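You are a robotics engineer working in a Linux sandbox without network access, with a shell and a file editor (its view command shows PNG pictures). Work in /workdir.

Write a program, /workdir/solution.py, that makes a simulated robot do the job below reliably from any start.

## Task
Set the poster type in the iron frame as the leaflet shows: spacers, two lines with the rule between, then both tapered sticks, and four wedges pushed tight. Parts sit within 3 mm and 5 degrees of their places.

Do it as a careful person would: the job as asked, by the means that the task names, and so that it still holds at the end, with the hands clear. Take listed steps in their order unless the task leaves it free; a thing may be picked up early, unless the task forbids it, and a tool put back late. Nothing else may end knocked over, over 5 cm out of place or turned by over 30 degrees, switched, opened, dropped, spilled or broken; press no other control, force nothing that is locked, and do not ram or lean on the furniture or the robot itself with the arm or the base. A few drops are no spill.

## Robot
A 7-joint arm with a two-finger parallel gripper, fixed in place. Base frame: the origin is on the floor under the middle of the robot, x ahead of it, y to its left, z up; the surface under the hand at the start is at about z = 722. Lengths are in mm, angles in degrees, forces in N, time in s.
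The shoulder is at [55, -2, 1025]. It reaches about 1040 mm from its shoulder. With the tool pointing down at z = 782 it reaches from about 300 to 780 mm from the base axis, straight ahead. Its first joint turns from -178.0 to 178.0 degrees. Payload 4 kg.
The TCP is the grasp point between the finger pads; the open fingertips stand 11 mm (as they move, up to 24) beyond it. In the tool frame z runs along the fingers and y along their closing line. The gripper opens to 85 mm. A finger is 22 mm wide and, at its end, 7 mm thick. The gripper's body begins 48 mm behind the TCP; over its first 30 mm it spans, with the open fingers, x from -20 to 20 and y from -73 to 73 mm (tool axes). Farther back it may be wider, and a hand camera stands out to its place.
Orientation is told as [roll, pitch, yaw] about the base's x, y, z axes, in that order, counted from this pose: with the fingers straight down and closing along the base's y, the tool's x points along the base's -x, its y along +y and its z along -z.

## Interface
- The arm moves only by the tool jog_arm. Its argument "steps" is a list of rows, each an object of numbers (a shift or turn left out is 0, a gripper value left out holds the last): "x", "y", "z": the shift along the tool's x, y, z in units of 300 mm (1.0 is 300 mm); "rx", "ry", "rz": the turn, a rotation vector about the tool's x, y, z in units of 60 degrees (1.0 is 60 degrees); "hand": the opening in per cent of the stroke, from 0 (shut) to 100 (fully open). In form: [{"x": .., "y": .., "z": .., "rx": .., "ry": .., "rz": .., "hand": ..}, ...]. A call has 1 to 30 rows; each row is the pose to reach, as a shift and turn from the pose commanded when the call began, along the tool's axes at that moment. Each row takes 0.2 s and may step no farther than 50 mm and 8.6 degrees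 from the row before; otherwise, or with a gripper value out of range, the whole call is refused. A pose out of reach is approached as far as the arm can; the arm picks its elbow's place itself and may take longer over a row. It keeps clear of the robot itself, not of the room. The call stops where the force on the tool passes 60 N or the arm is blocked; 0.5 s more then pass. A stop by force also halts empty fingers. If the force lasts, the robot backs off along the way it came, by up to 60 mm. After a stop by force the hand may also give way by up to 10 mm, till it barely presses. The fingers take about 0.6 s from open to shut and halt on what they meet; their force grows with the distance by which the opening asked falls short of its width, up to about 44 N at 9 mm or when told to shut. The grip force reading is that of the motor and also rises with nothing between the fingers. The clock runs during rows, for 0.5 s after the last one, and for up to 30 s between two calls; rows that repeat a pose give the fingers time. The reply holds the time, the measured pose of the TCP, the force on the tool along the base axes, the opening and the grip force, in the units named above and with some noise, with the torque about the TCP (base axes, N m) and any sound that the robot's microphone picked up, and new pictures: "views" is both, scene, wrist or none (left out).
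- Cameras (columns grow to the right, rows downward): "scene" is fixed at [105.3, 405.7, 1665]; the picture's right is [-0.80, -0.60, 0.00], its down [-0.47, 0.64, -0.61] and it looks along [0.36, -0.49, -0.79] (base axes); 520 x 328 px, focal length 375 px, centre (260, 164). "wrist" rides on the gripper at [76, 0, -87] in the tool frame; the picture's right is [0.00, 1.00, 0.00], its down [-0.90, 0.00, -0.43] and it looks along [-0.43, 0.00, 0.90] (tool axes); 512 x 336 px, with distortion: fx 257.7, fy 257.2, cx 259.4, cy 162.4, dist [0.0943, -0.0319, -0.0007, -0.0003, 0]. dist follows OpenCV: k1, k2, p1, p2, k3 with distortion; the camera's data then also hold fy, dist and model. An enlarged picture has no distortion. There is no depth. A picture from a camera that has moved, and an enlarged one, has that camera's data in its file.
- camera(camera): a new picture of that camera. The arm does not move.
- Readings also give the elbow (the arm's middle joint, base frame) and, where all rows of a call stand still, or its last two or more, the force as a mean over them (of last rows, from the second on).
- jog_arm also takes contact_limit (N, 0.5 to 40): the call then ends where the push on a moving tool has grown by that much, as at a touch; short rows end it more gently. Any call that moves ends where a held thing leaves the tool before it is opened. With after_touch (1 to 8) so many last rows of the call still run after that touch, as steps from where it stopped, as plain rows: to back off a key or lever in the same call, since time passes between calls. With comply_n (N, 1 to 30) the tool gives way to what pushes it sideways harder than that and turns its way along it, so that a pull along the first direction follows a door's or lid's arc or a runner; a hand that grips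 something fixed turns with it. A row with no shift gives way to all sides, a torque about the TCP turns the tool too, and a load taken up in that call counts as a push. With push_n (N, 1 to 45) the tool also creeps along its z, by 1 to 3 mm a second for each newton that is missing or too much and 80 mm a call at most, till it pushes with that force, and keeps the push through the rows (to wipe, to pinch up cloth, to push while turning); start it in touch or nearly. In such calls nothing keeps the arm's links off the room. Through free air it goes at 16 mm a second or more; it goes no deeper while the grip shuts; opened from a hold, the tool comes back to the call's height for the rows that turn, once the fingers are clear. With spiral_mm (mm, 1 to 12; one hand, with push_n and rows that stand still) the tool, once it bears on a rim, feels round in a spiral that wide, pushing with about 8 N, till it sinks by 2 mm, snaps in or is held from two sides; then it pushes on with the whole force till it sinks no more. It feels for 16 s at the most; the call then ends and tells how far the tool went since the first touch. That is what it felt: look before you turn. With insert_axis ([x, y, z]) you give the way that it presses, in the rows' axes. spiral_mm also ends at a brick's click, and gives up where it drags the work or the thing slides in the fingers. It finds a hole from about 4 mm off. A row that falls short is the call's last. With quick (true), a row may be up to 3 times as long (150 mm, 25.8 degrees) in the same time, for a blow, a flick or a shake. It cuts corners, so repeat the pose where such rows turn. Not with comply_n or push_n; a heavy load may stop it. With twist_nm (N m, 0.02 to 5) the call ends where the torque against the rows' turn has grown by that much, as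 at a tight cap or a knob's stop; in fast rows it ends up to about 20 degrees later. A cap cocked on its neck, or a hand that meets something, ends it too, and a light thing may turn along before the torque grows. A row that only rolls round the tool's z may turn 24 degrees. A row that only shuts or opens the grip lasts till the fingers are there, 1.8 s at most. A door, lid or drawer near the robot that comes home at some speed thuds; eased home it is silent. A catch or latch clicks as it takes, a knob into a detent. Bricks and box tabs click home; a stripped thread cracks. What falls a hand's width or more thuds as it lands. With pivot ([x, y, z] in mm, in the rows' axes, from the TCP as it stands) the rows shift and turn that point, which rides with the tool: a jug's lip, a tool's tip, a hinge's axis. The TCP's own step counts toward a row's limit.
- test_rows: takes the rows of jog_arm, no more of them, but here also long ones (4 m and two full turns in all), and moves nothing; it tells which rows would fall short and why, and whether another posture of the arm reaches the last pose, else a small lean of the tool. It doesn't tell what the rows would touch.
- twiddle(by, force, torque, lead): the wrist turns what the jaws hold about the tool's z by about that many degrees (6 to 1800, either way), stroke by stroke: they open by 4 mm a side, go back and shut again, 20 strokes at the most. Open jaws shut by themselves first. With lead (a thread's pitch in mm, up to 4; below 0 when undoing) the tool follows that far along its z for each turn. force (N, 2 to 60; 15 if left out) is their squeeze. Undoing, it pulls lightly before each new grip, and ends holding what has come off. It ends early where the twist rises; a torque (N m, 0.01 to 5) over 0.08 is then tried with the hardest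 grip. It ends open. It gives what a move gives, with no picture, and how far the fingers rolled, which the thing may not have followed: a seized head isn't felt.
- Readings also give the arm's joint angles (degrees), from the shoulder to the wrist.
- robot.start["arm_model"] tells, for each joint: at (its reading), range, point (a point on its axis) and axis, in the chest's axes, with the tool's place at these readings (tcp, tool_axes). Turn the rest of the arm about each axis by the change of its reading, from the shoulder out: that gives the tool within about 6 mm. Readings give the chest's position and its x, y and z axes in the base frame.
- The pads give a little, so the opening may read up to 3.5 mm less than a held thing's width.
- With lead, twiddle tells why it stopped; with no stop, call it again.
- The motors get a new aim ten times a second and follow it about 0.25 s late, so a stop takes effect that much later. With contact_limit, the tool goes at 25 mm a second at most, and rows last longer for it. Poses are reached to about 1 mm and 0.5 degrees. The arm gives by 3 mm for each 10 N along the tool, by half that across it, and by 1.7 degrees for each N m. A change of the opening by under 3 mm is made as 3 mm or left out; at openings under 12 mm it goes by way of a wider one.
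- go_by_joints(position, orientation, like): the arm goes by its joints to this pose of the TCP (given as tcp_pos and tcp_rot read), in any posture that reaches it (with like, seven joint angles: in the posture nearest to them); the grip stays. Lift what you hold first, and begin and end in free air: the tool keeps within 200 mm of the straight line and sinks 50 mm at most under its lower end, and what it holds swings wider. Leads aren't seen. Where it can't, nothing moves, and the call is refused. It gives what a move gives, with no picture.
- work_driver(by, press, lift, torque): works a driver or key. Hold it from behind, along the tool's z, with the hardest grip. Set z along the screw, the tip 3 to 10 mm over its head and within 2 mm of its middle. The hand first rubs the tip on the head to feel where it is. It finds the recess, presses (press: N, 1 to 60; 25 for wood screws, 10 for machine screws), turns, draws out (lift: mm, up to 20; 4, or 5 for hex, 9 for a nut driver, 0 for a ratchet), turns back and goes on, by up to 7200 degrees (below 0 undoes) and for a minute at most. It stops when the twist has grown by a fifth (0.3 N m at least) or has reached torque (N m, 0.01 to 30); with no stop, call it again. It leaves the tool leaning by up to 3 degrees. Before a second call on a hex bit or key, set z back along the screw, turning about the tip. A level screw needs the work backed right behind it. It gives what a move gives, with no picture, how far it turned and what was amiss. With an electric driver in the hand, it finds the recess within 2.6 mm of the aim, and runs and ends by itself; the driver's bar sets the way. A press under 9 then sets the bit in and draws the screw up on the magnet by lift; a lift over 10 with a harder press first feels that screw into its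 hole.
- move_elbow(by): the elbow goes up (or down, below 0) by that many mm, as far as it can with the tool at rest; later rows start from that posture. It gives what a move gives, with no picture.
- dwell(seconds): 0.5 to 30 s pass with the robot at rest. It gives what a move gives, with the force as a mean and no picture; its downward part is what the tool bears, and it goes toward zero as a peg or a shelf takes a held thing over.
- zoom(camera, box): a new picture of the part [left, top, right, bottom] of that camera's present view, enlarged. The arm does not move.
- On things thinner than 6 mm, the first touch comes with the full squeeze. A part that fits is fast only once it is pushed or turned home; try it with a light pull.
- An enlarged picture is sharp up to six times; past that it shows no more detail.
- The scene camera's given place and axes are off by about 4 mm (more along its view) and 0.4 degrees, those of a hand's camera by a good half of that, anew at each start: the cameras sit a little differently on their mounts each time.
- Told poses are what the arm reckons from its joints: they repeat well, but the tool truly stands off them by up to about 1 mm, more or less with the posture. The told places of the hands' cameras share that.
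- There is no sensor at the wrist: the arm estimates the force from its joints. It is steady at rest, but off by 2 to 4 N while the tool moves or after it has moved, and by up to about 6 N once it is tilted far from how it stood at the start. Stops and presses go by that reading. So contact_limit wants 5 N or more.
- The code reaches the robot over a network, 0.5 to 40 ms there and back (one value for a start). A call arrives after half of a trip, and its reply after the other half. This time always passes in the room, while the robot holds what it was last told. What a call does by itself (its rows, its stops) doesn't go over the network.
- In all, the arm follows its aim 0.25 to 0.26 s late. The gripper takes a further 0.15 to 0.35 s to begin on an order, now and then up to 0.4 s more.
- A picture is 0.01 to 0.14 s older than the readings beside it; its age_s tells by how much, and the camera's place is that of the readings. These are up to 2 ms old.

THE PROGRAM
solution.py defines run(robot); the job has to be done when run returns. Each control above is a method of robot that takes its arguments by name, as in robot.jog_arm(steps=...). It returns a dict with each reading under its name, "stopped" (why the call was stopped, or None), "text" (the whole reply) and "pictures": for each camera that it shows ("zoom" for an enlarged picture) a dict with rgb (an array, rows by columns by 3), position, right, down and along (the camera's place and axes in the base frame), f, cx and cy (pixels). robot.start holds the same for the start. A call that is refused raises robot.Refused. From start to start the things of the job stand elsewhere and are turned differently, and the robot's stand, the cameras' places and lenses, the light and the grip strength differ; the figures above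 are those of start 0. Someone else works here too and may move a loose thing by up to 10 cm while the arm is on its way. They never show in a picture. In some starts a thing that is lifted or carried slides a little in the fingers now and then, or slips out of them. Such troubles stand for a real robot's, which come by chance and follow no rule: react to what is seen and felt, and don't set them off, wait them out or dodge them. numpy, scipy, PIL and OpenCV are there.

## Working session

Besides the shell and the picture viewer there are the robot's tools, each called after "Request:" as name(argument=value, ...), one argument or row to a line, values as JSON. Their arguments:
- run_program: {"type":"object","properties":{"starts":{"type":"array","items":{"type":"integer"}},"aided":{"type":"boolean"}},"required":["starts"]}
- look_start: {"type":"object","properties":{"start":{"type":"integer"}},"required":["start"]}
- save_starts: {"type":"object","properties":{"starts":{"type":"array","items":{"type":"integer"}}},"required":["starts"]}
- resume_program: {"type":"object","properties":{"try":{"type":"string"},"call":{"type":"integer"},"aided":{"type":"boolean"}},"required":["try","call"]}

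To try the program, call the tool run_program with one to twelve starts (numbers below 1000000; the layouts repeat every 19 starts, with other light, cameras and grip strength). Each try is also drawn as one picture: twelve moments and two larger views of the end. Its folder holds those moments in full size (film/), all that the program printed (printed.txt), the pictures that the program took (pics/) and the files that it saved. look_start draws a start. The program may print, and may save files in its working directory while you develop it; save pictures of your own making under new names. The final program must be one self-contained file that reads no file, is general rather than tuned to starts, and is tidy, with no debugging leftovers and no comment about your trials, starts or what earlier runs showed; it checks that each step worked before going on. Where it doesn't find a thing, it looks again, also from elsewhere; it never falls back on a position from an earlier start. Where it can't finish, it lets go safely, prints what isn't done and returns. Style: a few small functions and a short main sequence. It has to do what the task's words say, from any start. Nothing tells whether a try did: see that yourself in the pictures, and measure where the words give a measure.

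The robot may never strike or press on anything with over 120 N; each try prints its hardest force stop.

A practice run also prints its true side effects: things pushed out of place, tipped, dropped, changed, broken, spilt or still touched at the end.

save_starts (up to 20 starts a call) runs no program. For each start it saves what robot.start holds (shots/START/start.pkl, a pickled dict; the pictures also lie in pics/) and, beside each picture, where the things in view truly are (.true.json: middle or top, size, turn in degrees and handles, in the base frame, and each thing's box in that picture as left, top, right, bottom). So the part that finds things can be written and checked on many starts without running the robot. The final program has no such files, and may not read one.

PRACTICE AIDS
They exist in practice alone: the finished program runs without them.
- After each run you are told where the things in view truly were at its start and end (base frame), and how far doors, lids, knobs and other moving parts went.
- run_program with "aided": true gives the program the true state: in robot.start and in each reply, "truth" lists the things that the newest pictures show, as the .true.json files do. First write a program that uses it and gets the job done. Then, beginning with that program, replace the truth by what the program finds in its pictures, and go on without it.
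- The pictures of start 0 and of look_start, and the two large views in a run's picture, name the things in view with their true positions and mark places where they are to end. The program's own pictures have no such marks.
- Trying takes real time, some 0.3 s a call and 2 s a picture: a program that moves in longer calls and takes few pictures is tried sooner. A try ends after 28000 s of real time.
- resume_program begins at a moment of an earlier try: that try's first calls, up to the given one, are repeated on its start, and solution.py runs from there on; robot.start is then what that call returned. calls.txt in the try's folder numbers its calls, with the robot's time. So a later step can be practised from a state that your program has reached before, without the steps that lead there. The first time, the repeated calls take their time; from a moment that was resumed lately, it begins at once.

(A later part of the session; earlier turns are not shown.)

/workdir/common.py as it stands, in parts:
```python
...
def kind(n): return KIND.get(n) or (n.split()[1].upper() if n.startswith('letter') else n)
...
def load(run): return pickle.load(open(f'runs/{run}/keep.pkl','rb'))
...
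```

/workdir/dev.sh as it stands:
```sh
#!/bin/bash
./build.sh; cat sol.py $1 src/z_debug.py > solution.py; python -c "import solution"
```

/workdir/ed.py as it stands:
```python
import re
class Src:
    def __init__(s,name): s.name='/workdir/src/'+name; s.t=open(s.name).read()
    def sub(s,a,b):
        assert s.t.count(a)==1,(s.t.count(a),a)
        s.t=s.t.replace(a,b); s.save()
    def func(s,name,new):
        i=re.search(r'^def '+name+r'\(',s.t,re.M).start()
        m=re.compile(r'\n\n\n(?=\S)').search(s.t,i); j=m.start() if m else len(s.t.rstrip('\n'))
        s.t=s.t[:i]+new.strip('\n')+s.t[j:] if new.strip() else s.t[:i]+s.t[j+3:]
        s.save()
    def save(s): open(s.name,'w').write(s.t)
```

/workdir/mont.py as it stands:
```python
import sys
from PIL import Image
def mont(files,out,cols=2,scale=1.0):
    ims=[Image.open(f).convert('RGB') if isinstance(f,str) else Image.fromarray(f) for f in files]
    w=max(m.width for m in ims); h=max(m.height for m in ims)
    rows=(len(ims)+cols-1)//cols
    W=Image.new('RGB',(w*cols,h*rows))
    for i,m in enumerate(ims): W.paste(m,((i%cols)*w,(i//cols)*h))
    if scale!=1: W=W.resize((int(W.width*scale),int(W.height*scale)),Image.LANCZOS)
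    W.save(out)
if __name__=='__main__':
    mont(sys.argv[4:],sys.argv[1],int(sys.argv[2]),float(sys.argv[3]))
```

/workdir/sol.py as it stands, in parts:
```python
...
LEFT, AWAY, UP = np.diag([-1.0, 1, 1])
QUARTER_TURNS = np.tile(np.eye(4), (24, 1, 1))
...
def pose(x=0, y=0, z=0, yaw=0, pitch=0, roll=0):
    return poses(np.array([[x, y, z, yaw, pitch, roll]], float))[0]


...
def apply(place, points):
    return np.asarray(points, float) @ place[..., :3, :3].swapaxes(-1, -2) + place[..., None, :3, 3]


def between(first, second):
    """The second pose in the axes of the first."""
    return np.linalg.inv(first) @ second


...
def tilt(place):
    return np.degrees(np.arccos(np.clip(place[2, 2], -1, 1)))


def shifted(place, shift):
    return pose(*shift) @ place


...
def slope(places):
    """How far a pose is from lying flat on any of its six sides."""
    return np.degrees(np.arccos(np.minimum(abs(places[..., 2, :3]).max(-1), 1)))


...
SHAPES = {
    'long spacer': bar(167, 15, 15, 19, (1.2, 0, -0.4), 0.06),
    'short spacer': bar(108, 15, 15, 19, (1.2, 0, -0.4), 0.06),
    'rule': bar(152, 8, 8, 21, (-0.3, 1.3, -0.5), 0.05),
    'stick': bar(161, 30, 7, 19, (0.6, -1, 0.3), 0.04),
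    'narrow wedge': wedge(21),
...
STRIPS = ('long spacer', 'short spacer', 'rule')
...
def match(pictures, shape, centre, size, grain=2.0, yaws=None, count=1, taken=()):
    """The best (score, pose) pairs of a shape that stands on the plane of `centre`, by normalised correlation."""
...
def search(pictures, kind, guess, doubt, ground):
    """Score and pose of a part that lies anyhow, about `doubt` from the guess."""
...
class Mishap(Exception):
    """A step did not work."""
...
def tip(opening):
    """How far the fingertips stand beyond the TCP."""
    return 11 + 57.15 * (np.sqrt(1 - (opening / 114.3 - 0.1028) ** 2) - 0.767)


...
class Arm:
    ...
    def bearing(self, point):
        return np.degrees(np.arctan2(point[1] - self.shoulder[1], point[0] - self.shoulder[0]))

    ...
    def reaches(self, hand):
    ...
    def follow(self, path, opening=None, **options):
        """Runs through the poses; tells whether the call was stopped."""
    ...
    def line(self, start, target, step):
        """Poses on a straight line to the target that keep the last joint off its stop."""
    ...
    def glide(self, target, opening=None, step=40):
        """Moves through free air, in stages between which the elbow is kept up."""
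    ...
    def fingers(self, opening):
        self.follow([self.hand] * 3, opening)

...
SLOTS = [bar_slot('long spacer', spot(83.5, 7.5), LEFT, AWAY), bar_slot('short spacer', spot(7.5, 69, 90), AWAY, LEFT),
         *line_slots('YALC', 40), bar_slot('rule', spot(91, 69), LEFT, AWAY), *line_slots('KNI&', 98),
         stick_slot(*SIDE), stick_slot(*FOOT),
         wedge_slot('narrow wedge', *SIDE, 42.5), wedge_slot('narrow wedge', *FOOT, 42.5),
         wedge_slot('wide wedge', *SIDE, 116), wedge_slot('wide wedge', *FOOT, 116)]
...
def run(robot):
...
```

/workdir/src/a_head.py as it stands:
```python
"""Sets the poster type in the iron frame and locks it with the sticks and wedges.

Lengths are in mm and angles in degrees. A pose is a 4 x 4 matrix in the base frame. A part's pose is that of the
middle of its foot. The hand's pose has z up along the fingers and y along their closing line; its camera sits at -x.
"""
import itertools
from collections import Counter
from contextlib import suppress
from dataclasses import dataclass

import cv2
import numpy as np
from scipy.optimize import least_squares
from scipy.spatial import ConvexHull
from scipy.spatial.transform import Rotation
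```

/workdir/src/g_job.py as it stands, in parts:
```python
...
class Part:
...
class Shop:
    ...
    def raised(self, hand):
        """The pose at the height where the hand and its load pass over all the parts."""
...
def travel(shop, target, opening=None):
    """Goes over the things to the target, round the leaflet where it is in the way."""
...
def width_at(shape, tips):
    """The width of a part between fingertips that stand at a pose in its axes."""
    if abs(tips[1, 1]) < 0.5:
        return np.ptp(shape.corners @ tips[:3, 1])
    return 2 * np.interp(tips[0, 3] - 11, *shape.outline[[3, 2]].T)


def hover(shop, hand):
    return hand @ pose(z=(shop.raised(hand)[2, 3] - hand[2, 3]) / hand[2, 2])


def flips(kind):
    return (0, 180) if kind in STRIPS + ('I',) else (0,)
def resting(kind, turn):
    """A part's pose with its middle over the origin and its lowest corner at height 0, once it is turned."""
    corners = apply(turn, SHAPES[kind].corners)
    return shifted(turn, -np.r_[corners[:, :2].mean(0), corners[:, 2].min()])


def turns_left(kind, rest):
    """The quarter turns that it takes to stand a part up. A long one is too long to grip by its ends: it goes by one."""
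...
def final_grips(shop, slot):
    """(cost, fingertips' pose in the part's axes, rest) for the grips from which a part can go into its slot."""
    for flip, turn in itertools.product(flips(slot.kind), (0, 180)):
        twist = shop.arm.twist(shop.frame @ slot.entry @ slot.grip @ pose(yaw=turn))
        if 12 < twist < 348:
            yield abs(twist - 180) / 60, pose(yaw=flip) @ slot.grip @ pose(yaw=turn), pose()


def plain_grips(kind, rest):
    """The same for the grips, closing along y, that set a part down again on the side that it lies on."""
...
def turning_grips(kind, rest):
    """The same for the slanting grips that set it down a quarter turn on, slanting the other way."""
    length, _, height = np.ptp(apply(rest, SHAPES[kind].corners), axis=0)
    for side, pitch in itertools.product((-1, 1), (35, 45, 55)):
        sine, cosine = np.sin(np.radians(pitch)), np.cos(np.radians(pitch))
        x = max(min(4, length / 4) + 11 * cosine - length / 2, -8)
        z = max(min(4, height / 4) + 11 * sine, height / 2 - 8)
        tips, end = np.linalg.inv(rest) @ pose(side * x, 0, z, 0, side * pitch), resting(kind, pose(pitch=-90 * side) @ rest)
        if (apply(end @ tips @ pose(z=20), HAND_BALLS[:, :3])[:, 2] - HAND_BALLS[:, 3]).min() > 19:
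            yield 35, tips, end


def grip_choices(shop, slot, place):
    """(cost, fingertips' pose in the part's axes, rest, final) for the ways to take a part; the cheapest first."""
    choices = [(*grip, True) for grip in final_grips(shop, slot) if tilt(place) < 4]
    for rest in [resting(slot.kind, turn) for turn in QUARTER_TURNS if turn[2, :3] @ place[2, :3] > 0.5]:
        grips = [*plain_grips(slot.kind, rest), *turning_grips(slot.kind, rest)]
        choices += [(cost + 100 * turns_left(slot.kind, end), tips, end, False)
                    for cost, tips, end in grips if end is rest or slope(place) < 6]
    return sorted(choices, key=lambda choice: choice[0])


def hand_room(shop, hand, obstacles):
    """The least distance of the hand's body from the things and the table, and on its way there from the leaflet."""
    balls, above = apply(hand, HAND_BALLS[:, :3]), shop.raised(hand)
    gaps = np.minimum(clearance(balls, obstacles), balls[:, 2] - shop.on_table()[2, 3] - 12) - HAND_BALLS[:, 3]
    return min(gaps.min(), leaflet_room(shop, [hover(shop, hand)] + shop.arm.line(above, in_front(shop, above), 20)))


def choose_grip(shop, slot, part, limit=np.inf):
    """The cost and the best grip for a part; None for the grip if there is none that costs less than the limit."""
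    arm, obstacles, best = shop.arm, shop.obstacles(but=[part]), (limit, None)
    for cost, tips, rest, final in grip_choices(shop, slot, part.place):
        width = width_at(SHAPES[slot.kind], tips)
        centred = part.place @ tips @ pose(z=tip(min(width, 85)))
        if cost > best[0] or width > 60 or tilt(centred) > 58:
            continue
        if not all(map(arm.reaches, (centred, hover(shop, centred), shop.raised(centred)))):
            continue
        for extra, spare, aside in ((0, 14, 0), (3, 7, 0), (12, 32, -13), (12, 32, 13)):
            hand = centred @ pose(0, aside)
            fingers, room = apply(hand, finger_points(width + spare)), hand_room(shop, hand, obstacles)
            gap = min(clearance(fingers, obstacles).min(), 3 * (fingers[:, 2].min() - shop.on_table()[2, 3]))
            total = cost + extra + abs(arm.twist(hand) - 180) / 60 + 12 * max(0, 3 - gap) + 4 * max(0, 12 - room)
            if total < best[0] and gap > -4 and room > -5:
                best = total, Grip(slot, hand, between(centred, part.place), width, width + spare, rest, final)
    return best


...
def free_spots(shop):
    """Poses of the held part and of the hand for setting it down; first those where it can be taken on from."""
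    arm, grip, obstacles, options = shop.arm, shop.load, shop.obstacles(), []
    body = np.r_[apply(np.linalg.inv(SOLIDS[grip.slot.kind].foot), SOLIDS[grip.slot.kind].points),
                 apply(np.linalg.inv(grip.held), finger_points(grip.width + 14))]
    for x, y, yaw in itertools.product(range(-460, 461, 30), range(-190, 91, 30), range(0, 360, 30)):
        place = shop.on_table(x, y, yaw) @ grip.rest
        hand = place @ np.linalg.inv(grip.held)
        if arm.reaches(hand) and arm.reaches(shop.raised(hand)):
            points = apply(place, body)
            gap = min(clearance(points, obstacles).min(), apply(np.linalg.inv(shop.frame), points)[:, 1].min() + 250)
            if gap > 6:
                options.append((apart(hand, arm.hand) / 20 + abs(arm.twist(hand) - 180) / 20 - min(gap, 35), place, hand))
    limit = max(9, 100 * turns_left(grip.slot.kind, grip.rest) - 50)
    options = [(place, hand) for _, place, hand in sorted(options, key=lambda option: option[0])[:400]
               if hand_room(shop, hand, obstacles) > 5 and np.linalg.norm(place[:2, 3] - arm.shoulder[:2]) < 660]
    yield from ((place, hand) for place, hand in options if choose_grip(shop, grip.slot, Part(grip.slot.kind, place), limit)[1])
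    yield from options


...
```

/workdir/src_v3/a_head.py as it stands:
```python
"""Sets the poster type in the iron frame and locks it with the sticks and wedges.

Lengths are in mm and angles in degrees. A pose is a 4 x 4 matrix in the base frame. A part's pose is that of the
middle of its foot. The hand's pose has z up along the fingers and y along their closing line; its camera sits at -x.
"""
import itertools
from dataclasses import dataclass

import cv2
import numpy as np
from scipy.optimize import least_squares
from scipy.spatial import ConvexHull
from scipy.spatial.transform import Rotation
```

```bash
cd /workdir && python - <<'E'
from ed import *
j=Src('g_job.py')
j.func('hover','''
def hover(shop, hand):
    """The raised pose from which the hand comes down along its fingers."""
    return shop.raised(hand @ pose(z=max(35, (shop.frame[2, 3] + 72 - hand[2, 3]) / hand[2, 2])))
''')
j.sub("            yield 35, tips, end","            yield 35 + abs(pitch - 45) / 3, tips, end")
j.func('grip_choices','''
@cache
def other_grips(kind, turn, flat):
    """The grips for a part that lies about as one of the quarter turns leaves it; only a flat one is turned."""
    rest = resting(kind, QUARTER_TURNS[turn])
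    grips = [*plain_grips(kind, rest), *(turning_grips(kind, rest) if flat else ())]
    return [(cost + 100 * turns_left(kind, end), tips, end, False) for cost, tips, end in grips]


def grip_choices(shop, slot, place):
    """(cost, fingertips' pose in the part's axes, rest, final) for the ways to take a part; the cheapest first."""
    choices = [(*grip, True) for grip in final_grips(shop, slot)] if tilt(place) < 4 else []
    for turn in np.flatnonzero(QUARTER_TURNS[:, 2, :3] @ place[2, :3] > 0.5):
        choices += other_grips(slot.kind, turn, slope(place) < 6)
    return sorted(choices, key=lambda choice: choice[0])
''')
j.sub('''        width = width_at(SHAPES[slot.kind], tips)
        centred = part.place @ tips @ pose(z=tip(min(width, 85)))
        if cost > best[0] or width > 60 or tilt(centred) > 58:
            continue
        if not all(map(arm.reaches, (centred, hover(shop, centred), shop.raised(centred)))):
''','''        if cost > best[0]:
            break
        width = width_at(SHAPES[slot.kind], tips)
        centred = part.place @ tips @ pose(z=tip(min(width, 85)))
        if width > 60 or tilt(centred) > 58 or not arm.reaches(centred):
            continue
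        if not (arm.reaches(hover(shop, centred)) and arm.reaches(shop.raised(centred))):
''')
j.sub('''    options = [(place, hand) for _, place, hand in sorted(options, key=lambda option: option[0])[:400]
               if hand_room(shop, hand, obstacles) > 5 and np.linalg.norm(place[:2, 3] - arm.shoulder[:2]) < 660]
    yield from ((place, hand) for place, hand in options if choose_grip(shop, grip.slot, Part(grip.slot.kind, place), limit)[1])
    yield from options
''','''    for limit in (max(9, 100 * turns_left(grip.slot.kind, grip.rest) - 50), np.inf):
        for _, place, hand in sorted(options, key=lambda option: option[0]):
            if hand_room(shop, hand, obstacles) > 5 and choose_grip(shop, grip.slot, Part(grip.slot.kind, place), limit)[1]:
                yield place, hand
''')
j.sub('''    limit = max(9, 100 * turns_left(grip.slot.kind, grip.rest) - 50)
''','')
j.sub("        if arm.reaches(hand) and arm.reaches(shop.raised(hand)):\n            points","        if np.linalg.norm(place[:2, 3] - arm.shoulder[:2]) < 660 and arm.reaches(hand) and arm.reaches(shop.raised(hand)):\n            points")
h=Src('a_head.py'); h.sub("from dataclasses import dataclass\n","from dataclasses import dataclass\nfrom functools import cache\n")
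E
./build.sh; export OMP_NUM_THREADS=1; timeout 560 python t_chain.py 1 3 4 6 8 10 12 13 14 16 22 25 26 27 28 29 30 32 36 40 44 46 54 56 59 61 63 65
```

```text
1 stick 88 [225 2>5] [136 45>45] [36 45>45] final 6s | 3 long s 89 [139 30>55] [120 0>0] [120 0>0] [120 0>0] [120 0>0] [120 0>0] 15s | 4 & 89 [120 1>0] [40 35>55] final 3s | 6 A 90 [121 1>0] [44 35>55] final 3s | 8 Y 89 [39 34>55] final 1s | 10 rule 88 [225 6>15] [138 35>55] [38 35>55] final 3s | 12 wide w 89 [62 35>55] final 1s | 13 stick 85 [220 5>0] [139 35>55] [39 35>55] final 3s | 14 K 152 [222 23>5] [140 35>55] [40 35>55] final 3s | 16 long s 88 [221 12>0] [139 35>55] [120 0>0] [38 35>55] final 6s | 22 rule 89 [221 21>0] [139 35>55] [120 0>0] [120 0>0] [120 0>0] [120 0>0] 9s | 25 N 179 [157 35>55] [40 35>55] final 2s | 26 K 89 [121 1>0] [40 35>55] final 4s | 27 C 91 [39 36>55] final 1s | 28 rule 89 [221 1>0] [139 35>55] [37 45>45] final 4s | 29 long s 89 [221 22>0] [139 35>55] [120 0>0] [120 0>0] [120 0>0] [120 0>0] 12s | 30 stick 89 [226 4>0] [139 35>55] [37 45>45] final 4s | 32 Y 179 [140 36>55] [40 35>55] final 1s | 36 narrow 179 [150 36>55] [40 35>55] final 2s | 40 I 90 [37 46>45] final 1s | 44 rule 89 [215 35>55] [38 35>55] final 1s | 46 narrow 89 [39 35>55] final 1s | 54 C 90 [127 2>0] [40 35>55] final 4s | 56 A 90 [50 35>55] final 1s | 59 N 92 [108 37>55] final 1s | 61 rule 87 [232 10>0] [139 35>55] [120 0>0] [120 0>0] [120 0>0] [120 0>0] 12s | 63 I 89 [52 35>55] final 1s | 65 stick 81 [221 18>0] [139 35>55] [38 35>55] final 3s | 
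```

```bash
cd /workdir && python - <<'E'
from ed import *
j=Src('g_job.py')
j.sub("itertools.product((-1, 1), (35, 45, 55)):","itertools.product((-1, 1), (45,) if max(length, height) > 60 else (35, 45, 55)):")
E
./build.sh; export OMP_NUM_THREADS=1; timeout 560 python t_chain.py 1 3 10 13 16 22 28 29 30 44 61 65
cat > body_drop2.py <<'E'
_take=take; _D=dict(todo=None)
def take(shop,slot):
    _take(shop,slot); arm=shop.arm
    if _D['todo'] is None:
        _D['rng']=rng=np.random.default_rng(int(abs(shop.frame[0,3])*1000))
        _D['todo']={i for i in range(17) if rng.random()<(.7 if SLOTS[i].kind in STRIPS+('stick',) else .35)}
    i=[n for n,s in enumerate(SLOTS) if s is slot][0]; rng=_D['rng']
    if i not in _D['todo'] or not shop.load.final: return
    _D['todo'].remove(i)
    mode=rng.choice(['edge','part','in'],p=[.5,.25,.25])
    c=[p.place for p in shop.loose if -120<between(shop.frame,p.place)[1,3]<60 and np.hypot(*p.place[:2,3])<650]
    if mode=='part' and c: pt=c[rng.integers(len(c))][:3,3]+np.r_[rng.uniform(-25,25,2),0]
    elif mode=='in': pt=apply(shop.frame,[[rng.uniform(-100,100),rng.uniform(-80,60),0]])[0]
    else:
        u=rng.uniform(-1,1); o=rng.uniform(-25,35); s=rng.choice([-1,1])
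        pt=apply(shop.frame,[[s*(113+o),u*70,0]])[0]
    hand=shop.raised(pose(*pt,arm.bearing(pt)+rng.uniform(60,300)))
    if rng.random()<.5:
        d=shop.frame[:3,0]*rng.choice([-1,1])+shop.frame[:3,1]*rng.uniform(-.2,.2); d/=np.linalg.norm(d)
        travel(shop,shifted(hand,-50*d)); arm.follow(arm.line(arm.hand,shifted(hand,70*d),40),shop.load.width+8)
    else:
        travel(shop,hand); arm.fingers(shop.load.width+8)
    arm.glide(shifted(arm.hand,50*UP),0)
    raise Mishap('test drop')
E
./dev.sh body_drop2.py
```

```text
1 stick 88 [225 2>5] [136 45>45] [36 45>45] final 5s | 3 long s 89 [220 5>0] [136 45>45] [36 45>45] final 5s | 10 rule 88 [225 6>15] [137 45>45] [36 45>45] final 3s | 13 stick 85 [220 5>0] [136 45>45] [36 45>45] final 4s | 16 long s 88 [221 12>0] [136 45>45] [36 45>45] final 4s | 22 rule 89 [221 21>0] [143 45>45] [37 45>45] final 3s | 28 rule 89 [221 1>0] [136 45>45] [37 45>45] final 4s | 29 long s 89 [221 22>0] [136 45>45] [121 0>0] [36 45>45] final 6s | 30 stick 89 [226 4>0] [136 45>45] [37 45>45] final 4s | 44 rule 89 [232 0>0] [136 45>45] [36 45>45] final 4s | 61 rule 87 [232 10>0] [136 45>45] [37 45>45] final 4s | 65 stick 81 [221 18>0] [149 45>45] [37 45>45] final 3s | 
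```

Request:
run_program(
  starts=[118,119,120,121,122,123],
  aided=true,
)

```text
start 118: the program ran to its end; ended at 4470 s after 2218 calls; force stops 0; side effects: none; picture: runs/019_start118/film.png
truly, at the start (base frame, mm): long spacer middle [639.0, -332.0, 731.0], turned -97.0 degrees; short spacer middle [360.0, 35.0, 731.0], turned 90.0 degrees; letter c block middle [297.0, -71.0, 734.0], turned 31.0 degrees; letter l block middle [498.0, 347.0, 734.0], turned -64.0 degrees; letter a block middle [337.0, -151.0, 734.0], turned 58.0 degrees; letter y block middle [496.0, 105.0, 734.0], turned 101.0 degrees; ampersand block middle [588.0, 201.0, 734.0], turned -99.0 degrees; letter i block middle [713.0, 297.0, 734.0], turned -74.0 degrees; letter n block middle [764.0, 208.0, 734.0], turned 130.0 degrees; letter k block middle [371.0, 211.0, 734.0], turned 40.0 degrees; brass rule middle [575.0, -383.0, 734.0], turned -90.0 degrees; tapered stick middle [519.0, -413.0, 731.0], turned -85.0 degrees; tapered stick middle [456.0, -350.0, 731.0], turned 92.0 degrees; wide wedge middle [349.0, -298.0, 731.0], turned -20.0 degrees; wide wedge middle [337.0, -358.0, 731.0], turned 8.0 degrees; narrow wedge middle [344.0, -426.0, 731.0], turned 9.0 degrees
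truly, at the end (base frame, mm): long spacer middle [588.0, -82.0, 756.0], turned -90.0 degrees; short spacer middle [526.0, -6.0, 756.0], turned 0.0 degrees; letter c block middle [555.0, -146.0, 758.0], turned -90.0 degrees; letter l block middle [555.0, -111.0, 758.0], turned -90.0 degrees; letter a block middle [555.0, -74.0, 758.0], turned -90.0 degrees; letter y block middle [555.0, -33.0, 758.0], turned -90.0 degrees; ampersand block middle [497.0, -140.0, 758.0], turned -90.0 degrees; letter i block middle [497.0, -105.0, 758.0], turned 90.0 degrees; letter n block middle [497.0, -72.0, 758.0], turned -90.0 degrees; letter k block middle [497.0, -31.0, 758.0], turned -90.0 degrees; brass rule middle [526.0, -89.0, 758.0], turned -90.0 degrees; tapered stick middle [463.0, -82.0, 756.0], turned -86.0 degrees; tapered stick middle [510.0, -174.0, 756.0], turned 176.0 degrees; wide wedge middle [443.0, -115.0, 756.0], turned 94.0 degrees; wide wedge middle [478.0, -194.0, 756.0], turned -4.0 degrees; narrow wedge middle [552.0, -199.0, 756.0], turned -4.0 degrees
long spacer: test drop
short spacer: test drop
L: test drop
N: test drop
stick: test drop
stick: test drop
solution.py:1374: UserWarning: Gimbal lock detected. Setting third angle to zero since it is not possible to uniquely determine all angles.
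  if isinstance(x, Part): return f'{x.kind}{_fr(x.place)}{x.sure}'
stick: it could not be stood up
narrow wedge: test drop
narrow wedge: the grip missed
narrow wedge: the grip missed
narrow wedge: the grip missed
narrow wedge: test drop
narrow wedge: it could not be stood up
narrow wedge: it could not be stood up
narrow wedge: it could not be stood up
narrow wedge: it could not be stood up
narrow wedge: it could not be stood up
done
calls 2218 pics 490 real 6477

start 119: the program ran to its end; ended at 1467 s after 711 calls; force stops 0; side effects: none; picture: runs/019_start119/film.png
truly, at the start (base frame, mm): long spacer middle [607.0, -291.0, 731.0], turned -87.0 degrees; short spacer middle [389.0, 279.0, 731.0], turned -120.0 degrees; letter c block middle [561.0, 335.0, 734.0], turned 148.0 degrees; letter l block middle [293.0, 328.0, 734.0], turned 164.0 degrees; letter a block middle [285.0, 110.0, 734.0], turned -142.0 degrees; letter y block middle [325.0, -25.0, 734.0], turned 94.0 degrees; ampersand block middle [361.0, 410.0, 734.0], turned 83.0 degrees; letter i block middle [594.0, 484.0, 734.0], turned 141.0 degrees; letter n block middle [501.0, 252.0, 734.0], turned -125.0 degrees; letter k block middle [292.0, 249.0, 734.0], turned -122.0 degrees; brass rule middle [566.0, -244.0, 734.0], turned -86.0 degrees; tapered stick middle [512.0, -250.0, 731.0], turned -94.0 degrees; tapered stick middle [450.0, -255.0, 731.0], turned 86.0 degrees; wide wedge middle [299.0, -133.0, 731.0], turned 2.0 degrees; wide wedge middle [369.0, -213.0, 731.0], turned -13.0 degrees; narrow wedge middle [366.0, -288.0, 731.0], turned 27.0 degrees
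truly, at the end (base frame, mm): long spacer middle [588.0, 18.0, 756.0], turned -90.0 degrees; short spacer middle [526.0, 94.0, 756.0], turned 180.0 degrees; letter c block middle [561.0, 335.0, 734.0], turned 148.0 degrees; letter l block middle [293.0, 328.0, 734.0], turned 164.0 degrees; letter a block middle [479.0, -170.0, 754.0], turned 56.0 degrees; letter y block middle [555.0, 67.0, 758.0], turned -90.0 degrees; ampersand block middle [361.0, 410.0, 734.0], turned 83.0 degrees; letter i block middle [594.0, 484.0, 734.0], turned 141.0 degrees; letter n block middle [501.0, 252.0, 734.0], turned -125.0 degrees; letter k block middle [292.0, 249.0, 734.0], turned -122.0 degrees; brass rule middle [566.0, -244.0, 734.0], turned -86.0 degrees; tapered stick middle [511.0, -250.0, 732.0], turned -94.0 degrees; tapered stick middle [449.0, -255.0, 732.0], turned 87.0 degrees; wide wedge middle [299.0, -133.0, 731.0], turned 2.0 degrees; wide wedge middle [369.0, -213.0, 731.0], turned -13.0 degrees; narrow wedge middle [366.0, -288.0, 731.0], turned 27.0 degrees
long spacer: test drop
solution.py:1374: UserWarning: Gimbal lock detected. Setting third angle to zero since it is not possible to uniquely determine all angles.
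  if isinstance(x, Part): return f'{x.kind}{_fr(x.place)}{x.sure}'
short spacer: test drop
A: test drop
A: the grip missed
A: the grip missed
A: the grip missed
A: the grip missed
A: the grip missed
A: the grip missed
gave up on the A
the A is not set; the L is not set; the C is not set; the rule is not set; the K is not set; the N is not set; the I is not set; the & is not set; the stick is not set; the stick is not set; the narrow wedge is not set; the narrow wedge is not set; the wide wedge is not set; the wide wedge is not set
calls 711 pics 192 real 2244

start 120: the program ran to its end; ended at 2237 s after 1131 calls; force stops 0; side effects: none; picture: runs/019_start120/film.png
truly, at the start (base frame, mm): long spacer middle [709.0, 242.0, 731.0], turned -57.0 degrees; short spacer middle [265.0, 284.0, 731.0], turned 124.0 degrees; letter c block middle [194.0, 505.0, 734.0], turned 168.0 degrees; letter l block middle [7.0, 553.0, 734.0], turned -16.0 degrees; letter a block middle [147.0, 386.0, 734.0], turned -103.0 degrees; letter y block middle [88.0, 505.0, 734.0], turned 151.0 degrees; ampersand block middle [322.0, 545.0, 734.0], turned -134.0 degrees; letter i block middle [375.0, 682.0, 734.0], turned 132.0 degrees; letter n block middle [177.0, 663.0, 734.0], turned -140.0 degrees; letter k block middle [269.0, 629.0, 734.0], turned -36.0 degrees; brass rule middle [658.0, 198.0, 734.0], turned -46.0 degrees; tapered stick middle [641.0, 147.0, 731.0], turned -39.0 degrees; tapered stick middle [558.0, 134.0, 731.0], turned 132.0 degrees; wide wedge middle [339.0, 147.0, 731.0], turned -122.0 degrees; wide wedge middle [518.0, 81.0, 731.0], turned 23.0 degrees; narrow wedge middle [488.0, -9.0, 731.0], turned 22.0 degrees
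truly, at the end (base frame, mm): long spacer middle [473.0, 428.0, 756.0], turned 135.0 degrees; short spacer middle [375.0, 438.0, 756.0], turned 45.0 degrees; letter c block middle [496.0, 360.0, 758.0], turned -45.0 degrees; letter l block middle [471.0, 384.0, 758.0], turned -45.0 degrees; letter a block middle [445.0, 411.0, 758.0], turned -45.0 degrees; letter y block middle [416.0, 440.0, 758.0], turned -45.0 degrees; ampersand block middle [322.0, 544.0, 734.0], turned -135.0 degrees; letter i block middle [187.0, 641.0, 732.0], turned 33.0 degrees; letter n block middle [402.0, 371.0, 758.0], turned -45.0 degrees; letter k block middle [373.0, 400.0, 758.0], turned -45.0 degrees; brass rule middle [435.0, 380.0, 758.0], turned -45.0 degrees; tapered stick middle [650.0, 140.0, 732.0], turned -36.0 degrees; tapered stick middle [558.0, 134.0, 731.0], turned 132.0 degrees; wide wedge middle [339.0, 147.0, 731.0], turned -122.0 degrees; wide wedge middle [518.0, 81.0, 731.0], turned 23.0 degrees; narrow wedge middle [488.0, -9.0, 731.0], turned 22.0 degrees
Y: test drop
solution.py:1390: UserWarning: Gimbal lock detected. Setting third angle to zero since it is not possible to uniquely determine all angles.
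  if r is not None: _log('<', name, _show(r))
solution.py:1374: UserWarning: Gimbal lock detected. Setting third angle to zero since it is not possible to uniquely determine all angles.
  if isinstance(x, Part): return f'{x.kind}{_fr(x.place)}{x.sure}'
solution.py:1372: UserWarning: Gimbal lock detected. Setting third angle to zero since it is not possible to uniquely determine all angles.
  if isinstance(x, np.ndarray) and x.shape == (4, 4): return str(_fr(x))
L: test drop
L: the grip missed
L: a finger met something
L: a finger met something
C: test drop
rule: test drop
I: test drop
I: the grip missed
I: the grip missed
I: the grip missed
I: the grip missed
I: the grip missed
I: the grip missed
gave up on the I
the I is not set; the & is not set; the stick is not set; the stick is not set; the narrow wedge is not set; the narrow wedge is not set; the wide wedge is not set; the wide wedge is not set
calls 1131 pics 306 real 3244

start 121: the program ran to its end; ended at 813 s after 398 calls; force stops 0; side effects: none; picture: runs/019_start121/film.png
truly, at the start (base frame, mm): long spacer middle [605.0, -351.0, 731.0], turned -89.0 degrees; short spacer middle [331.0, 12.0, 731.0], turned -54.0 degrees; letter c block middle [516.0, 172.0, 734.0], turned -143.0 degrees; letter l block middle [530.0, 373.0, 734.0], turned -89.0 degrees; letter a block middle [365.0, 290.0, 734.0], turned -174.0 degrees; letter y block middle [430.0, 211.0, 734.0], turned -121.0 degrees; ampersand block middle [676.0, 206.0, 734.0], turned 134.0 degrees; letter i block middle [744.0, 340.0, 734.0], turned 37.0 degrees; letter n block middle [296.0, 157.0, 734.0], turned -23.0 degrees; letter k block middle [671.0, 288.0, 734.0], turned 42.0 degrees; brass rule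 middle [556.0, -304.0, 734.0], turned -96.0 degrees; tapered stick middle [510.0, -315.0, 731.0], turned -88.0 degrees; tapered stick middle [449.0, -342.0, 731.0], turned 83.0 degrees; wide wedge middle [329.0, -200.0, 731.0], turned 2.0 degrees; wide wedge middle [347.0, -290.0, 731.0], turned -18.0 degrees; narrow wedge middle [311.0, -359.0, 731.0], turned 18.0 degrees
truly, at the end (base frame, mm): long spacer middle [587.0, -32.0, 756.0], turned -90.0 degrees; short spacer middle [541.0, 119.0, 729.0], turned -5.0 degrees; letter c block middle [516.0, 172.0, 734.0], turned -143.0 degrees; letter l block middle [530.0, 373.0, 734.0], turned -89.0 degrees; letter a block middle [365.0, 290.0, 734.0], turned -174.0 degrees; letter y block middle [430.0, 211.0, 734.0], turned -121.0 degrees; letter n block middle [296.0, 157.0, 734.0], turned -23.0 degrees; brass rule middle [556.0, -304.0, 734.0], turned -96.0 degrees; tapered stick middle [510.0, -315.0, 731.0], turned -88.0 degrees; tapered stick middle [449.0, -342.0, 731.0], turned 83.0 degrees; wide wedge middle [329.0, -200.0, 731.0], turned 2.0 degrees; wide wedge middle [347.0, -290.0, 731.0], turned -18.0 degrees; narrow wedge middle [311.0, -359.0, 731.0], turned 18.0 degrees; narrow wedge middle [372.0, -432.0, 731.0], turned -31.0 degrees; leaflet middle [773.0, -80.0, 855.0], turned -80.0 degrees
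short spacer: test drop
short spacer: the grip missed
short spacer: the grip missed
short spacer: the grip missed
short spacer: the grip missed
short spacer: the grip missed
short spacer: the grip missed
gave up on the short spacer
the short spacer is not set; the Y is not set; the A is not set; the L is not set; the C is not set; the rule is not set; the K is not set; the N is not set; the I is not set; the & is not set; the stick is not set; the stick is not set; the narrow wedge is not set; the narrow wedge is not set; the wide wedge is not set; the wide wedge is not set
calls 398 pics 137 real 1511

start 122: the program ran to its end; ended at 4536 s after 2118 calls; force stops 0; side effects: none; picture: runs/019_start122/film.png
truly, at the start (base frame, mm): long spacer middle [689.0, 245.0, 731.0], turned -43.0 degrees; short spacer middle [209.0, 391.0, 731.0], turned -58.0 degrees; letter c block middle [252.0, 647.0, 734.0], turned -23.0 degrees; letter l block middle [342.0, 601.0, 734.0], turned -143.0 degrees; letter a block middle [214.0, 289.0, 734.0], turned -87.0 degrees; letter y block middle [202.0, 546.0, 734.0], turned 167.0 degrees; ampersand block middle [-9.0, 634.0, 734.0], turned -131.0 degrees; letter i block middle [147.0, 774.0, 734.0], turned 7.0 degrees; letter n block middle [87.0, 555.0, 734.0], turned -170.0 degrees; letter k block middle [80.0, 428.0, 734.0], turned -166.0 degrees; brass rule middle [613.0, 239.0, 734.0], turned -41.0 degrees; tapered stick middle [583.0, 209.0, 731.0], turned -43.0 degrees; tapered stick middle [548.0, 138.0, 731.0], turned 135.0 degrees; wide wedge middle [308.0, 191.0, 731.0], turned 179.0 degrees; wide wedge middle [409.0, 149.0, 731.0], turned 54.0 degrees; narrow wedge middle [460.0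, 20.0, 731.0], turned 35.0 degrees
truly, at the end (base frame, mm): long spacer middle [438.0, 464.0, 756.0], turned -45.0 degrees; short spacer middle [340.0, 474.0, 756.0], turned 45.0 degrees; letter c block middle [460.0, 395.0, 758.0], turned -45.0 degrees; letter l block middle [436.0, 420.0, 758.0], turned -45.0 degrees; letter a block middle [410.0, 446.0, 758.0], turned -45.0 degrees; letter y block middle [380.0, 475.0, 758.0], turned -45.0 degrees; ampersand block middle [415.0, 358.0, 758.0], turned -45.0 degrees; letter i block middle [390.0, 383.0, 758.0], turned 135.0 degrees; letter n block middle [367.0, 407.0, 758.0], turned -45.0 degrees; letter k block middle [338.0, 435.0, 758.0], turned -45.0 degrees; brass rule middle [399.0, 415.0, 758.0], turned 135.0 degrees; tapered stick middle [618.0, 247.0, 731.0], turned 135.0 degrees; tapered stick middle [450.0, 345.0, 756.0], turned -139.0 degrees; wide wedge middle [308.0, 191.0, 731.0], turned 179.0 degrees; wide wedge middle [409.0, 149.0, 731.0], turned 54.0 degrees; narrow wedge middle [460.0, 20.0, 731.0], turned 35.0 degrees
short spacer: test drop
solution.py:1374: UserWarning: Gimbal lock detected. Setting third angle to zero since it is not possible to uniquely determine all angles.
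  if isinstance(x, Part): return f'{x.kind}{_fr(x.place)}{x.sure}'
solution.py:1390: UserWarning: Gimbal lock detected. Setting third angle to zero since it is not possible to uniquely determine all angles.
  if r is not None: _log('<', name, _show(r))
A: the grip missed
C: test drop
solution.py:1372: UserWarning: Gimbal lock detected. Setting third angle to zero since it is not possible to uniquely determine all angles.
  if isinstance(x, np.ndarray) and x.shape == (4, 4): return str(_fr(x))
rule: test drop
I: test drop
&: test drop
stick: test drop
stick: test drop
solution.py:394: RuntimeWarning: divide by zero encountered in divide
  seen = np.minimum(100 * picture.worth(points), 1) / contour.sum(1, keepdims=True)
solution.py:394: RuntimeWarning: invalid value encountered in divide
  seen = np.minimum(100 * picture.worth(points), 1) / contour.sum(1, keepdims=True)
solution.py:395: RuntimeWarning: invalid value encountered in multiply
  return (scores * seen).sum(1), (contour * seen).sum(1)
stick: it could not be stood up
stick: it could not be stood up
stick: it could not be stood up
stick: it could not be stood up
stick: it could not be stood up
stick: it could not be stood up
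gave up on the stick
the stick is not set; the narrow wedge is not set; the narrow wedge is not set; the wide wedge is not set; the wide wedge is not set
calls 2118 pics 419 real 6515

start 123: the program ran to its end; ended at 2586 s after 1333 calls; force stops 1, the hardest at 60 N; side effects: none; picture: runs/019_start123/film.png
truly, at the start (base frame, mm): long spacer middle [615.0, -258.0, 731.0], turned -88.0 degrees; short spacer middle [335.0, 213.0, 731.0], turned -76.0 degrees; letter c block middle [335.0, 111.0, 734.0], turned -18.0 degrees; letter l block middle [323.0, 322.0, 734.0], turned 43.0 degrees; letter a block middle [483.0, 391.0, 734.0], turned -137.0 degrees; letter y block middle [594.0, 321.0, 734.0], turned -17.0 degrees; ampersand block middle [386.0, 405.0, 734.0], turned -49.0 degrees; letter i block middle [523.0, 547.0, 734.0], turned 160.0 degrees; letter n block middle [452.0, 218.0, 734.0], turned -58.0 degrees; letter k block middle [761.0, 238.0, 734.0], turned 99.0 degrees; brass rule middle [574.0, -301.0, 734.0], turned -93.0 degrees; tapered stick middle [517.0, -315.0, 731.0], turned -80.0 degrees; tapered stick middle [450.0, -265.0, 731.0], turned 88.0 degrees; wide wedge middle [348.0, -87.0, 731.0], turned -35.0 degrees; wide wedge middle [358.0, -231.0, 731.0], turned 2.0 degrees; narrow wedge middle [359.0, -286.0, 731.0], turned 10.0 degrees
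truly, at the end (base frame, mm): long spacer middle [588.0, 18.0, 756.0], turned 90.0 degrees; short spacer middle [526.0, 94.0, 756.0], turned 180.0 degrees; letter c block middle [555.0, -46.0, 758.0], turned -90.0 degrees; letter l block middle [555.0, -11.0, 758.0], turned -90.0 degrees; letter a block middle [555.0, 26.0, 758.0], turned -90.0 degrees; letter y block middle [555.0, 67.0, 758.0], turned -90.0 degrees; ampersand block middle [497.0, -40.0, 758.0], turned -90.0 degrees; letter i block middle [497.0, -5.0, 758.0], turned -90.0 degrees; letter n block middle [497.0, 28.0, 758.0], turned -90.0 degrees; letter k block middle [497.0, 69.0, 758.0], turned -90.0 degrees; brass rule middle [526.0, 11.0, 758.0], turned 90.0 degrees; tapered stick middle [463.0, 17.0, 755.0], turned -86.0 degrees; tapered stick middle [511.0, -74.0, 756.0], turned 176.0 degrees; wide wedge middle [443.0, -15.0, 756.0], turned 94.0 degrees; wide wedge middle [479.0, -94.0, 756.0], turned -4.0 degrees; narrow wedge middle [552.0, -99.0, 756.0], turned -4.0 degrees
long spacer: test drop
solution.py:1374: UserWarning: Gimbal lock detected. Setting third angle to zero since it is not possible to uniquely determine all angles.
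  if isinstance(x, Part): return f'{x.kind}{_fr(x.place)}{x.sure}'
rule: test drop
stick: test drop
stick: test drop
stick: the grip missed
narrow wedge: test drop
wide wedge: test drop
wide wedge: the grip missed
wide wedge: test drop
done
calls 1333 pics 279 real 3977
```

```bash
cd /workdir && cat > t_rec.py <<'E'
from common import *
import re
def story(run,only=None,maxn=99):
    d=load(run); F=d['frame']; log=open(f'runs/{run}/log.txt').read().split('\n'); pic=0; k=None; n=0; hot=False
    for li,l in enumerate(log):
        m=re.search(r'#\d+ pic (\d+)',l)
        if m: pic=int(m.group(1))
        s=l.strip()
        if l.startswith('> set_part'):
            idx=int(s.split()[-1]); 
            if k!=idx: hot=False; n=0
            k=idx; kd=SLOTS[k].kind
        if only is not None and k not in only or n>maxn: continue
        if l.startswith('! set_part'): print(run[4:],k,kd,s[10:60]); hot=True
        if not hot: continue
        if s.startswith('< search'):
            sc,v=re.match(r'< search \[([\d.na-]+),\[(.*?)\]',s).groups(); P=F@pose(*map(float,v.split()))
            kk=[x for x in log[:li] if '> search' in x][-1]; kk=[a for a in SHAPES if f'] {a} [' in kk][0]
            c=apply(P,[[0,0,SHAPES[kk].height/2]])[0]
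            T=[q for p in d['pics'][max(0,pic-(2 if 'examine' in d['pics'][pic]['stack'] else 13)):pic+1] for q in p['truth'] or [] if kind(q['name'])==kk]
            q=min(T,key=lambda q:np.linalg.norm(q['centre']-c),default=None); n+=1
            print('   ','exam' if 'examine' in d['pics'][pic]['stack'] else 'trace',pic,kk[:6],sc,'at',apply(np.linalg.inv(F),[c])[0].round(),'up',P[2,:3].round(1),q and f"err {np.linalg.norm(q['centre']-c):.0f} tilt {tilt(P):.0f}/{q['tilt']}")
        if s.startswith('< approach'):
            v=re.search(r'Grip\(\[(.*?)\].*(w=.*)\)',s); H=pose(*map(float,v.group(1).split())); w=[x for x in log[li:li+12] if 'jog_3' in x and 'w ' in x]
            print('       grip tilt %.0f'%tilt(H),v.group(2),'->',w and re.search(r'w (\S+)',w[-1]).group(1))
if __name__=='__main__': story(sys.argv[1],eval(sys.argv[2]) if sys.argv[2:] else None,int(sys.argv[3]) if sys.argv[3:] else 99)
E
python t_rec.py 019_start119 [3] 5;python t_rec.py 019_start120 [4,9] 7; python t_rec.py 019_start121 [1] 5; python t_rec.py 019_start122 [12] 8; python t_rec.py 019_start118 [12,13,14] 9
```

```text
start119 3 A  Mishap('test drop')
    trace 98 A 0.39 at [185. 161.  57.] up [ 1. -0.  0.] err 200 tilt 89/90
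    exam 101 A 0.35 at [180. 157.  80.] up [ 0.  0. -1.] err 204 tilt 180/90
       grip tilt 25 w=43.0 o=57 False up=[ 0.  0. -1.] -> 57.4
start119 3 A  Mishap('the grip missed')
    trace 116 A 0.42 at [185. 157.  75.] up [-0.  0. -1.] err 202 tilt 179/90
    exam 119 A 0.36 at [184. 165.  80.] up [ 1.  0. -0.] err 211 tilt 92/90
       grip tilt 28 w=50.0 o=64 False up=[1. 0. 0.] -> 63.5
start119 3 A  Mishap('the grip missed')
    trace 134 A 0.46 at [104. 166.  75.] up [-0.1  0.7 -0.8] err 219 tilt 139/90
    exam 137 A 0.32 at [ 92. 173.  78.] up [-1.  0.  0.] err 230 tilt 90/90
start120 4 L  Mishap('test drop')
    trace 76 L 0.31 at [-76.  41.  31.] up [-0.  0. -1.] err 77 tilt 180/180
    exam 79 L 0.42 at [-75.  44.  32.] up [-0.1  0.   1. ] err 80 tilt 8/180
       grip tilt 8 w=31.0 o=45 False up=[0. 0. 1.] -> 44.7
start120 4 L  Mishap('the grip missed')
    trace 94 L 0.40 at [-35. -22.  10.] up [-0.  0. -1.] err 3 tilt 180/180
    exam 97 L 0.53 at [-36. -23.  11.] up [ 0.  0. -1.] err 2 tilt 180/180
       grip tilt 45 w=50.0 o=82 False up=[-1.  0. -0.] -> 81.9
start120 4 L  Mishap('a finger met something')
    trace 112 L 0.39 at [-35. -22.  11.] up [-0.  0. -1.] err 2 tilt 180/180
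    exam 115 L 0.53 at [-35. -23.  11.] up [-0.  0. -1.] err 1 tilt 180/180
       grip tilt 45 w=50.0 o=57 False up=[ 1.  0. -0.] -> 56.7
start120 4 L  Mishap('a finger met something')
    trace 130 L 0.38 at [-35. -23.  11.] up [-0. -0. -1.] err 2 tilt 179/180
    exam 133 L 0.53 at [-35. -23.  11.] up [ 0. -0. -1.] err 2 tilt 180/180
start120 9 I  Mishap('test drop')
    trace 212 I 0.36 at [-81.  33.  31.] up [-0. -0. -1.] err 296 tilt 178/90
    exam 215 I 0.41 at [-78.  44.  38.] up [-0.  0.  1.] err 301 tilt 0/90
       grip tilt 0 w=50.0 o=64 True up=[0. 0. 1.] -> 64.5
start120 9 I  Mishap('the grip missed')
    trace 230 I 0.39 at [-37.  28.  48.] up [-0.  1.  0.] err 342 tilt 90/90
    exam 233 I 0.42 at [-51.  44.  41.] up [0.1 0.1 1. ] err 328 tilt 10/90
       grip tilt 10 w=21.0 o=35 False up=[0. 0. 1.] -> 34.8
start120 9 I  Mishap('the grip missed')
    trace 248 I 0.41 at [-16.  28.  49.] up [0. 1. 0.] err 363 tilt 90/90
    exam 251 I 0.42 at [-5. 44. 45.] up [ 0.  -0.1  1. ] err 374 tilt 4/90
       grip tilt 4 w=21.0 o=35 False up=[0. 0. 1.] -> 34.8
start120 9 I  Mishap('the grip missed')
    trace 266 I 0.45 at [-29.  28.  37.] up [ 0. -0.  1.] err 348 tilt 1/90
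    exam 269 I 0.48 at [-5. 45. 38.] up [0. 0. 1.] err 373 tilt 2/90
start121 1 short spacer  Mishap('test drop')
    trace 43 short  0.49 at [-51.  74.  25.] up [0.1 0.2 1. ] err 135 tilt 12/90
    trace 43 short  0.47 at [-172.   28.  -16.] up [0. 1. 0.] err 0 tilt 90/90
    exam 46 short  0.41 at [-52.  75.  27.] up [-0.  -0.1  1. ] err 136 tilt 7/90
       grip tilt 7 w=15.0 o=29 False up=[0. 0. 1.] -> 28.8
start121 1 short spacer  Mishap('the grip missed')
    trace 61 short  0.50 at [-52.  74.  25.] up [0.1 0.2 1. ] err 135 tilt 12/90
    trace 61 short  0.46 at [-172.   29.  -16.] up [0. 1. 0.] err 0 tilt 90/90
    exam 64 short  0.42 at [-52.  75.  27.] up [0.  0.1 1. ] err 135 tilt 7/90
start122 12 stick  Mishap('test drop')
    trace 235 stick 0.48 at [164.   1.   8.] up [-0.3  0.9  0.1] err 2 tilt 83/97
    trace 235 stick 0.48 at [164.   1.   8.] up [-0.3  0.9  0.1] err 2 tilt 83/97
    exam 238 stick 0.50 at [163.   2.  10.] up [-0.3  0.9  0.1] err 1 tilt 82/97
       grip tilt 22 w=19.0 o=33 False up=[0. 1. 0.] -> 18.9
    exam 241 stick 0.40 at [259.  51. -15.] up [-0.1  1.   0. ] err 1 tilt 89/90
       grip tilt 4 w=19.0 o=33 False up=[0. 1. 0.] -> 34.8
    exam 244 stick 0.40 at [260.  50. -15.] up [-0.1  1.   0. ] err 1 tilt 89/90
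       grip tilt 4 w=19.0 o=33 False up=[0. 1. 0.] -> 34.8
    exam 247 stick 0.40 at [259.  50. -15.] up [-0.1  1.   0. ] err 1 tilt 90/90
       grip tilt 4 w=19.0 o=33 False up=[0. 1. 0.] -> 34.8
    exam 250 stick 0.39 at [259.  50. -15.] up [-0.1  1.   0. ] err 1 tilt 89/90
       grip tilt 1 w=19.0 o=33 False up=[0. 1. 0.] -> 34.8
    exam 253 stick 0.40 at [259.  50. -15.] up [-0.1  1.   0. ] err 0 tilt 89/90
       grip tilt 4 w=19.0 o=33 False up=[0. 1. 0.] -> 34.8
start122 12 stick  Mishap('it could not be stood up')
    trace 268 stick 0.39 at [259.  51. -14.] up [-0.1  1.   0.1] err 2 tilt 84/90
start118 12 stick  Mishap('test drop')
    trace 169 stick 0.31 at [179.  69. -14.] up [-0.1  1.   0. ] err 0 tilt 89/90
    trace 169 stick 0.37 at [179.  69. -15.] up [-0.1  1.   0. ] err 1 tilt 89/90
    exam 172 stick 0.38 at [179.  69. -15.] up [-0.1  1.   0. ] err 0 tilt 89/90
       grip tilt 2 w=19.0 o=33 False up=[0. 1. 0.] -> 18.7
    exam 175 stick 0.40 at [261.  50. -15.] up [-0.1 -1.   0. ] err 1 tilt 90/90
       grip tilt 4 w=19.0 o=33 False up=[ 0. -1.  0.] -> 34.8
    exam 178 stick 0.40 at [261.  49. -15.] up [-0.1 -1.   0. ] err 1 tilt 90/90
       grip tilt 4 w=19.0 o=33 False up=[ 0. -1.  0.] -> 18.7
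    exam 181 stick 0.39 at [261.  49. -15.] up [-0.1 -1.   0. ] err 1 tilt 89/90
       grip tilt 4 w=19.0 o=33 False up=[ 0. -1.  0.] -> 34.8
    exam 184 stick 0.37 at [260.  49. -15.] up [-0.1 -1.   0. ] err 1 tilt 89/90
       grip tilt 49 w=19.0 o=51 False up=[ 1. -0.  0.] -> 19.2
       grip tilt 45 w=21.2 o=35 False up=[0. 0. 1.] -> 20.3
start118 12 stick  Mishap('it could not be stood up')
    trace 199 stick 0.38 at [261. -40. -15.] up [0. 0. 1.] err 1 tilt 0/0
    trace 199 stick 0.38 at [260. -40. -15.] up [0. 0. 1.] err 1 tilt 0/0
    exam 202 stick 0.50 at [260. -41. -15.] up [-0. -0.  1.] err 2 tilt 0/0
start118 13 narrow wedge  Mishap('test drop')
    trace 220 narrow 0.64 at [-31. -80.  20.] up [ 0.1 -0.9  0.3] err 1 tilt 71/74
    exam 223 narrow 0.79 at [-31. -80.  20.] up [ 0.2 -0.9  0.3] err 1 tilt 73/74
       grip tilt 19 w=42.0 o=74 False up=[ 0. -1.  0.] -> 74.4
start118 13 narrow wedge  Mishap('the grip missed')
    trace 238 narrow 0.63 at [-32. -81.  21.] up [ 0.2 -0.9  0.3] err 1 tilt 72/75
    exam 241 narrow 0.82 at [-32. -81.  20.] up [ 0.2 -0.9  0.3] err 1 tilt 74/75
       grip tilt 19 w=42.0 o=74 False up=[ 0. -1.  0.] -> 74.4
start118 13 narrow wedge  Mishap('the grip missed')
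    trace 256 narrow 0.64 at [-30. -82.  21.] up [ 0.2 -0.9  0.3] err 1 tilt 72/77
    exam 259 narrow 0.80 at [-31. -81.  21.] up [ 0.2 -0.9  0.2] err 1 tilt 76/77
       grip tilt 19 w=42.0 o=74 False up=[ 0. -1.  0.] -> 74.9
start118 13 narrow wedge  Mishap('the grip missed')
    trace 274 narrow 0.63 at [-25. -82.  21.] up [ 0.3 -0.9  0.3] err 0 tilt 75/78
    exam 277 narrow 0.82 at [-25. -82.  21.] up [ 0.3 -0.9  0.3] err 1 tilt 75/78
       grip tilt 15 w=19.0 o=51 False up=[ 0. -1.  0.] -> 34.8
    exam 280 narrow 0.62 at [229. -41. -16.] up [-0.1 -1.   0. ] err 1 tilt 89/90
       grip tilt 34 w=42.0 o=56 False up=[ 0. -0.  1.] -> 42.1
    exam 283 narrow 0.97 at [231. -40. -15.] up [0. 0. 1.] err 1 tilt 0/0
start118 14 narrow wedge  Mishap('test drop')
    trace 301 narrow 0.86 at [102.  72.  27.] up [ 0.3 -0.2  0.9] err 38 tilt 19/0
    exam 304 narrow 0.98 at [102.  70.  26.] up [ 0.3 -0.   1. ] err 36 tilt 15/0
       grip tilt 15 w=42.0 o=56 False up=[0. 0. 1.] -> 58.0
    exam 307 narrow 0.89 at [228.  78. -14.] up [-0.   0.1  1. ] err 140 tilt 8/0
       grip tilt 8 w=42.0 o=56 False up=[0. 0. 1.] -> 58.0
    exam 310 narrow 0.90 at [231.  81. -14.] up [0.  0.1 1. ] err 143 tilt 8/0
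       grip tilt 8 w=42.0 o=56 False up=[0. 0. 1.] -> 58.0
    exam 313 narrow 0.91 at [231.  82. -14.] up [0.  0.1 1. ] err 143 tilt 7/0
       grip tilt 7 w=42.0 o=56 False up=[0. 0. 1.] -> 58.0
    exam 316 narrow 0.90 at [230.  81. -14.] up [-0.   0.1  1. ] err 142 tilt 7/0
       grip tilt 7 w=42.0 o=56 False up=[0. 0. 1.] -> 58.0
    exam 319 narrow 0.91 at [230.  81. -14.] up [0.  0.1 1. ] err 143 tilt 8/0
       grip tilt 8 w=42.0 o=56 False up=[0. 0. 1.] -> 58.0
start118 14 narrow wedge  Mishap('it could not be stood up')
    trace 334 narrow 0.82 at [232.  83. -14.] up [0. 0. 1.] err 145 tilt 0/0
    trace 334 narrow 0.82 at [232.  83. -14.] up [ 0. -0.  1.] err 145 tilt 2/0
    exam 337 narrow 0.90 at [231.  82. -14.] up [-0.   0.1  1. ] err 144 tilt 8/0
```

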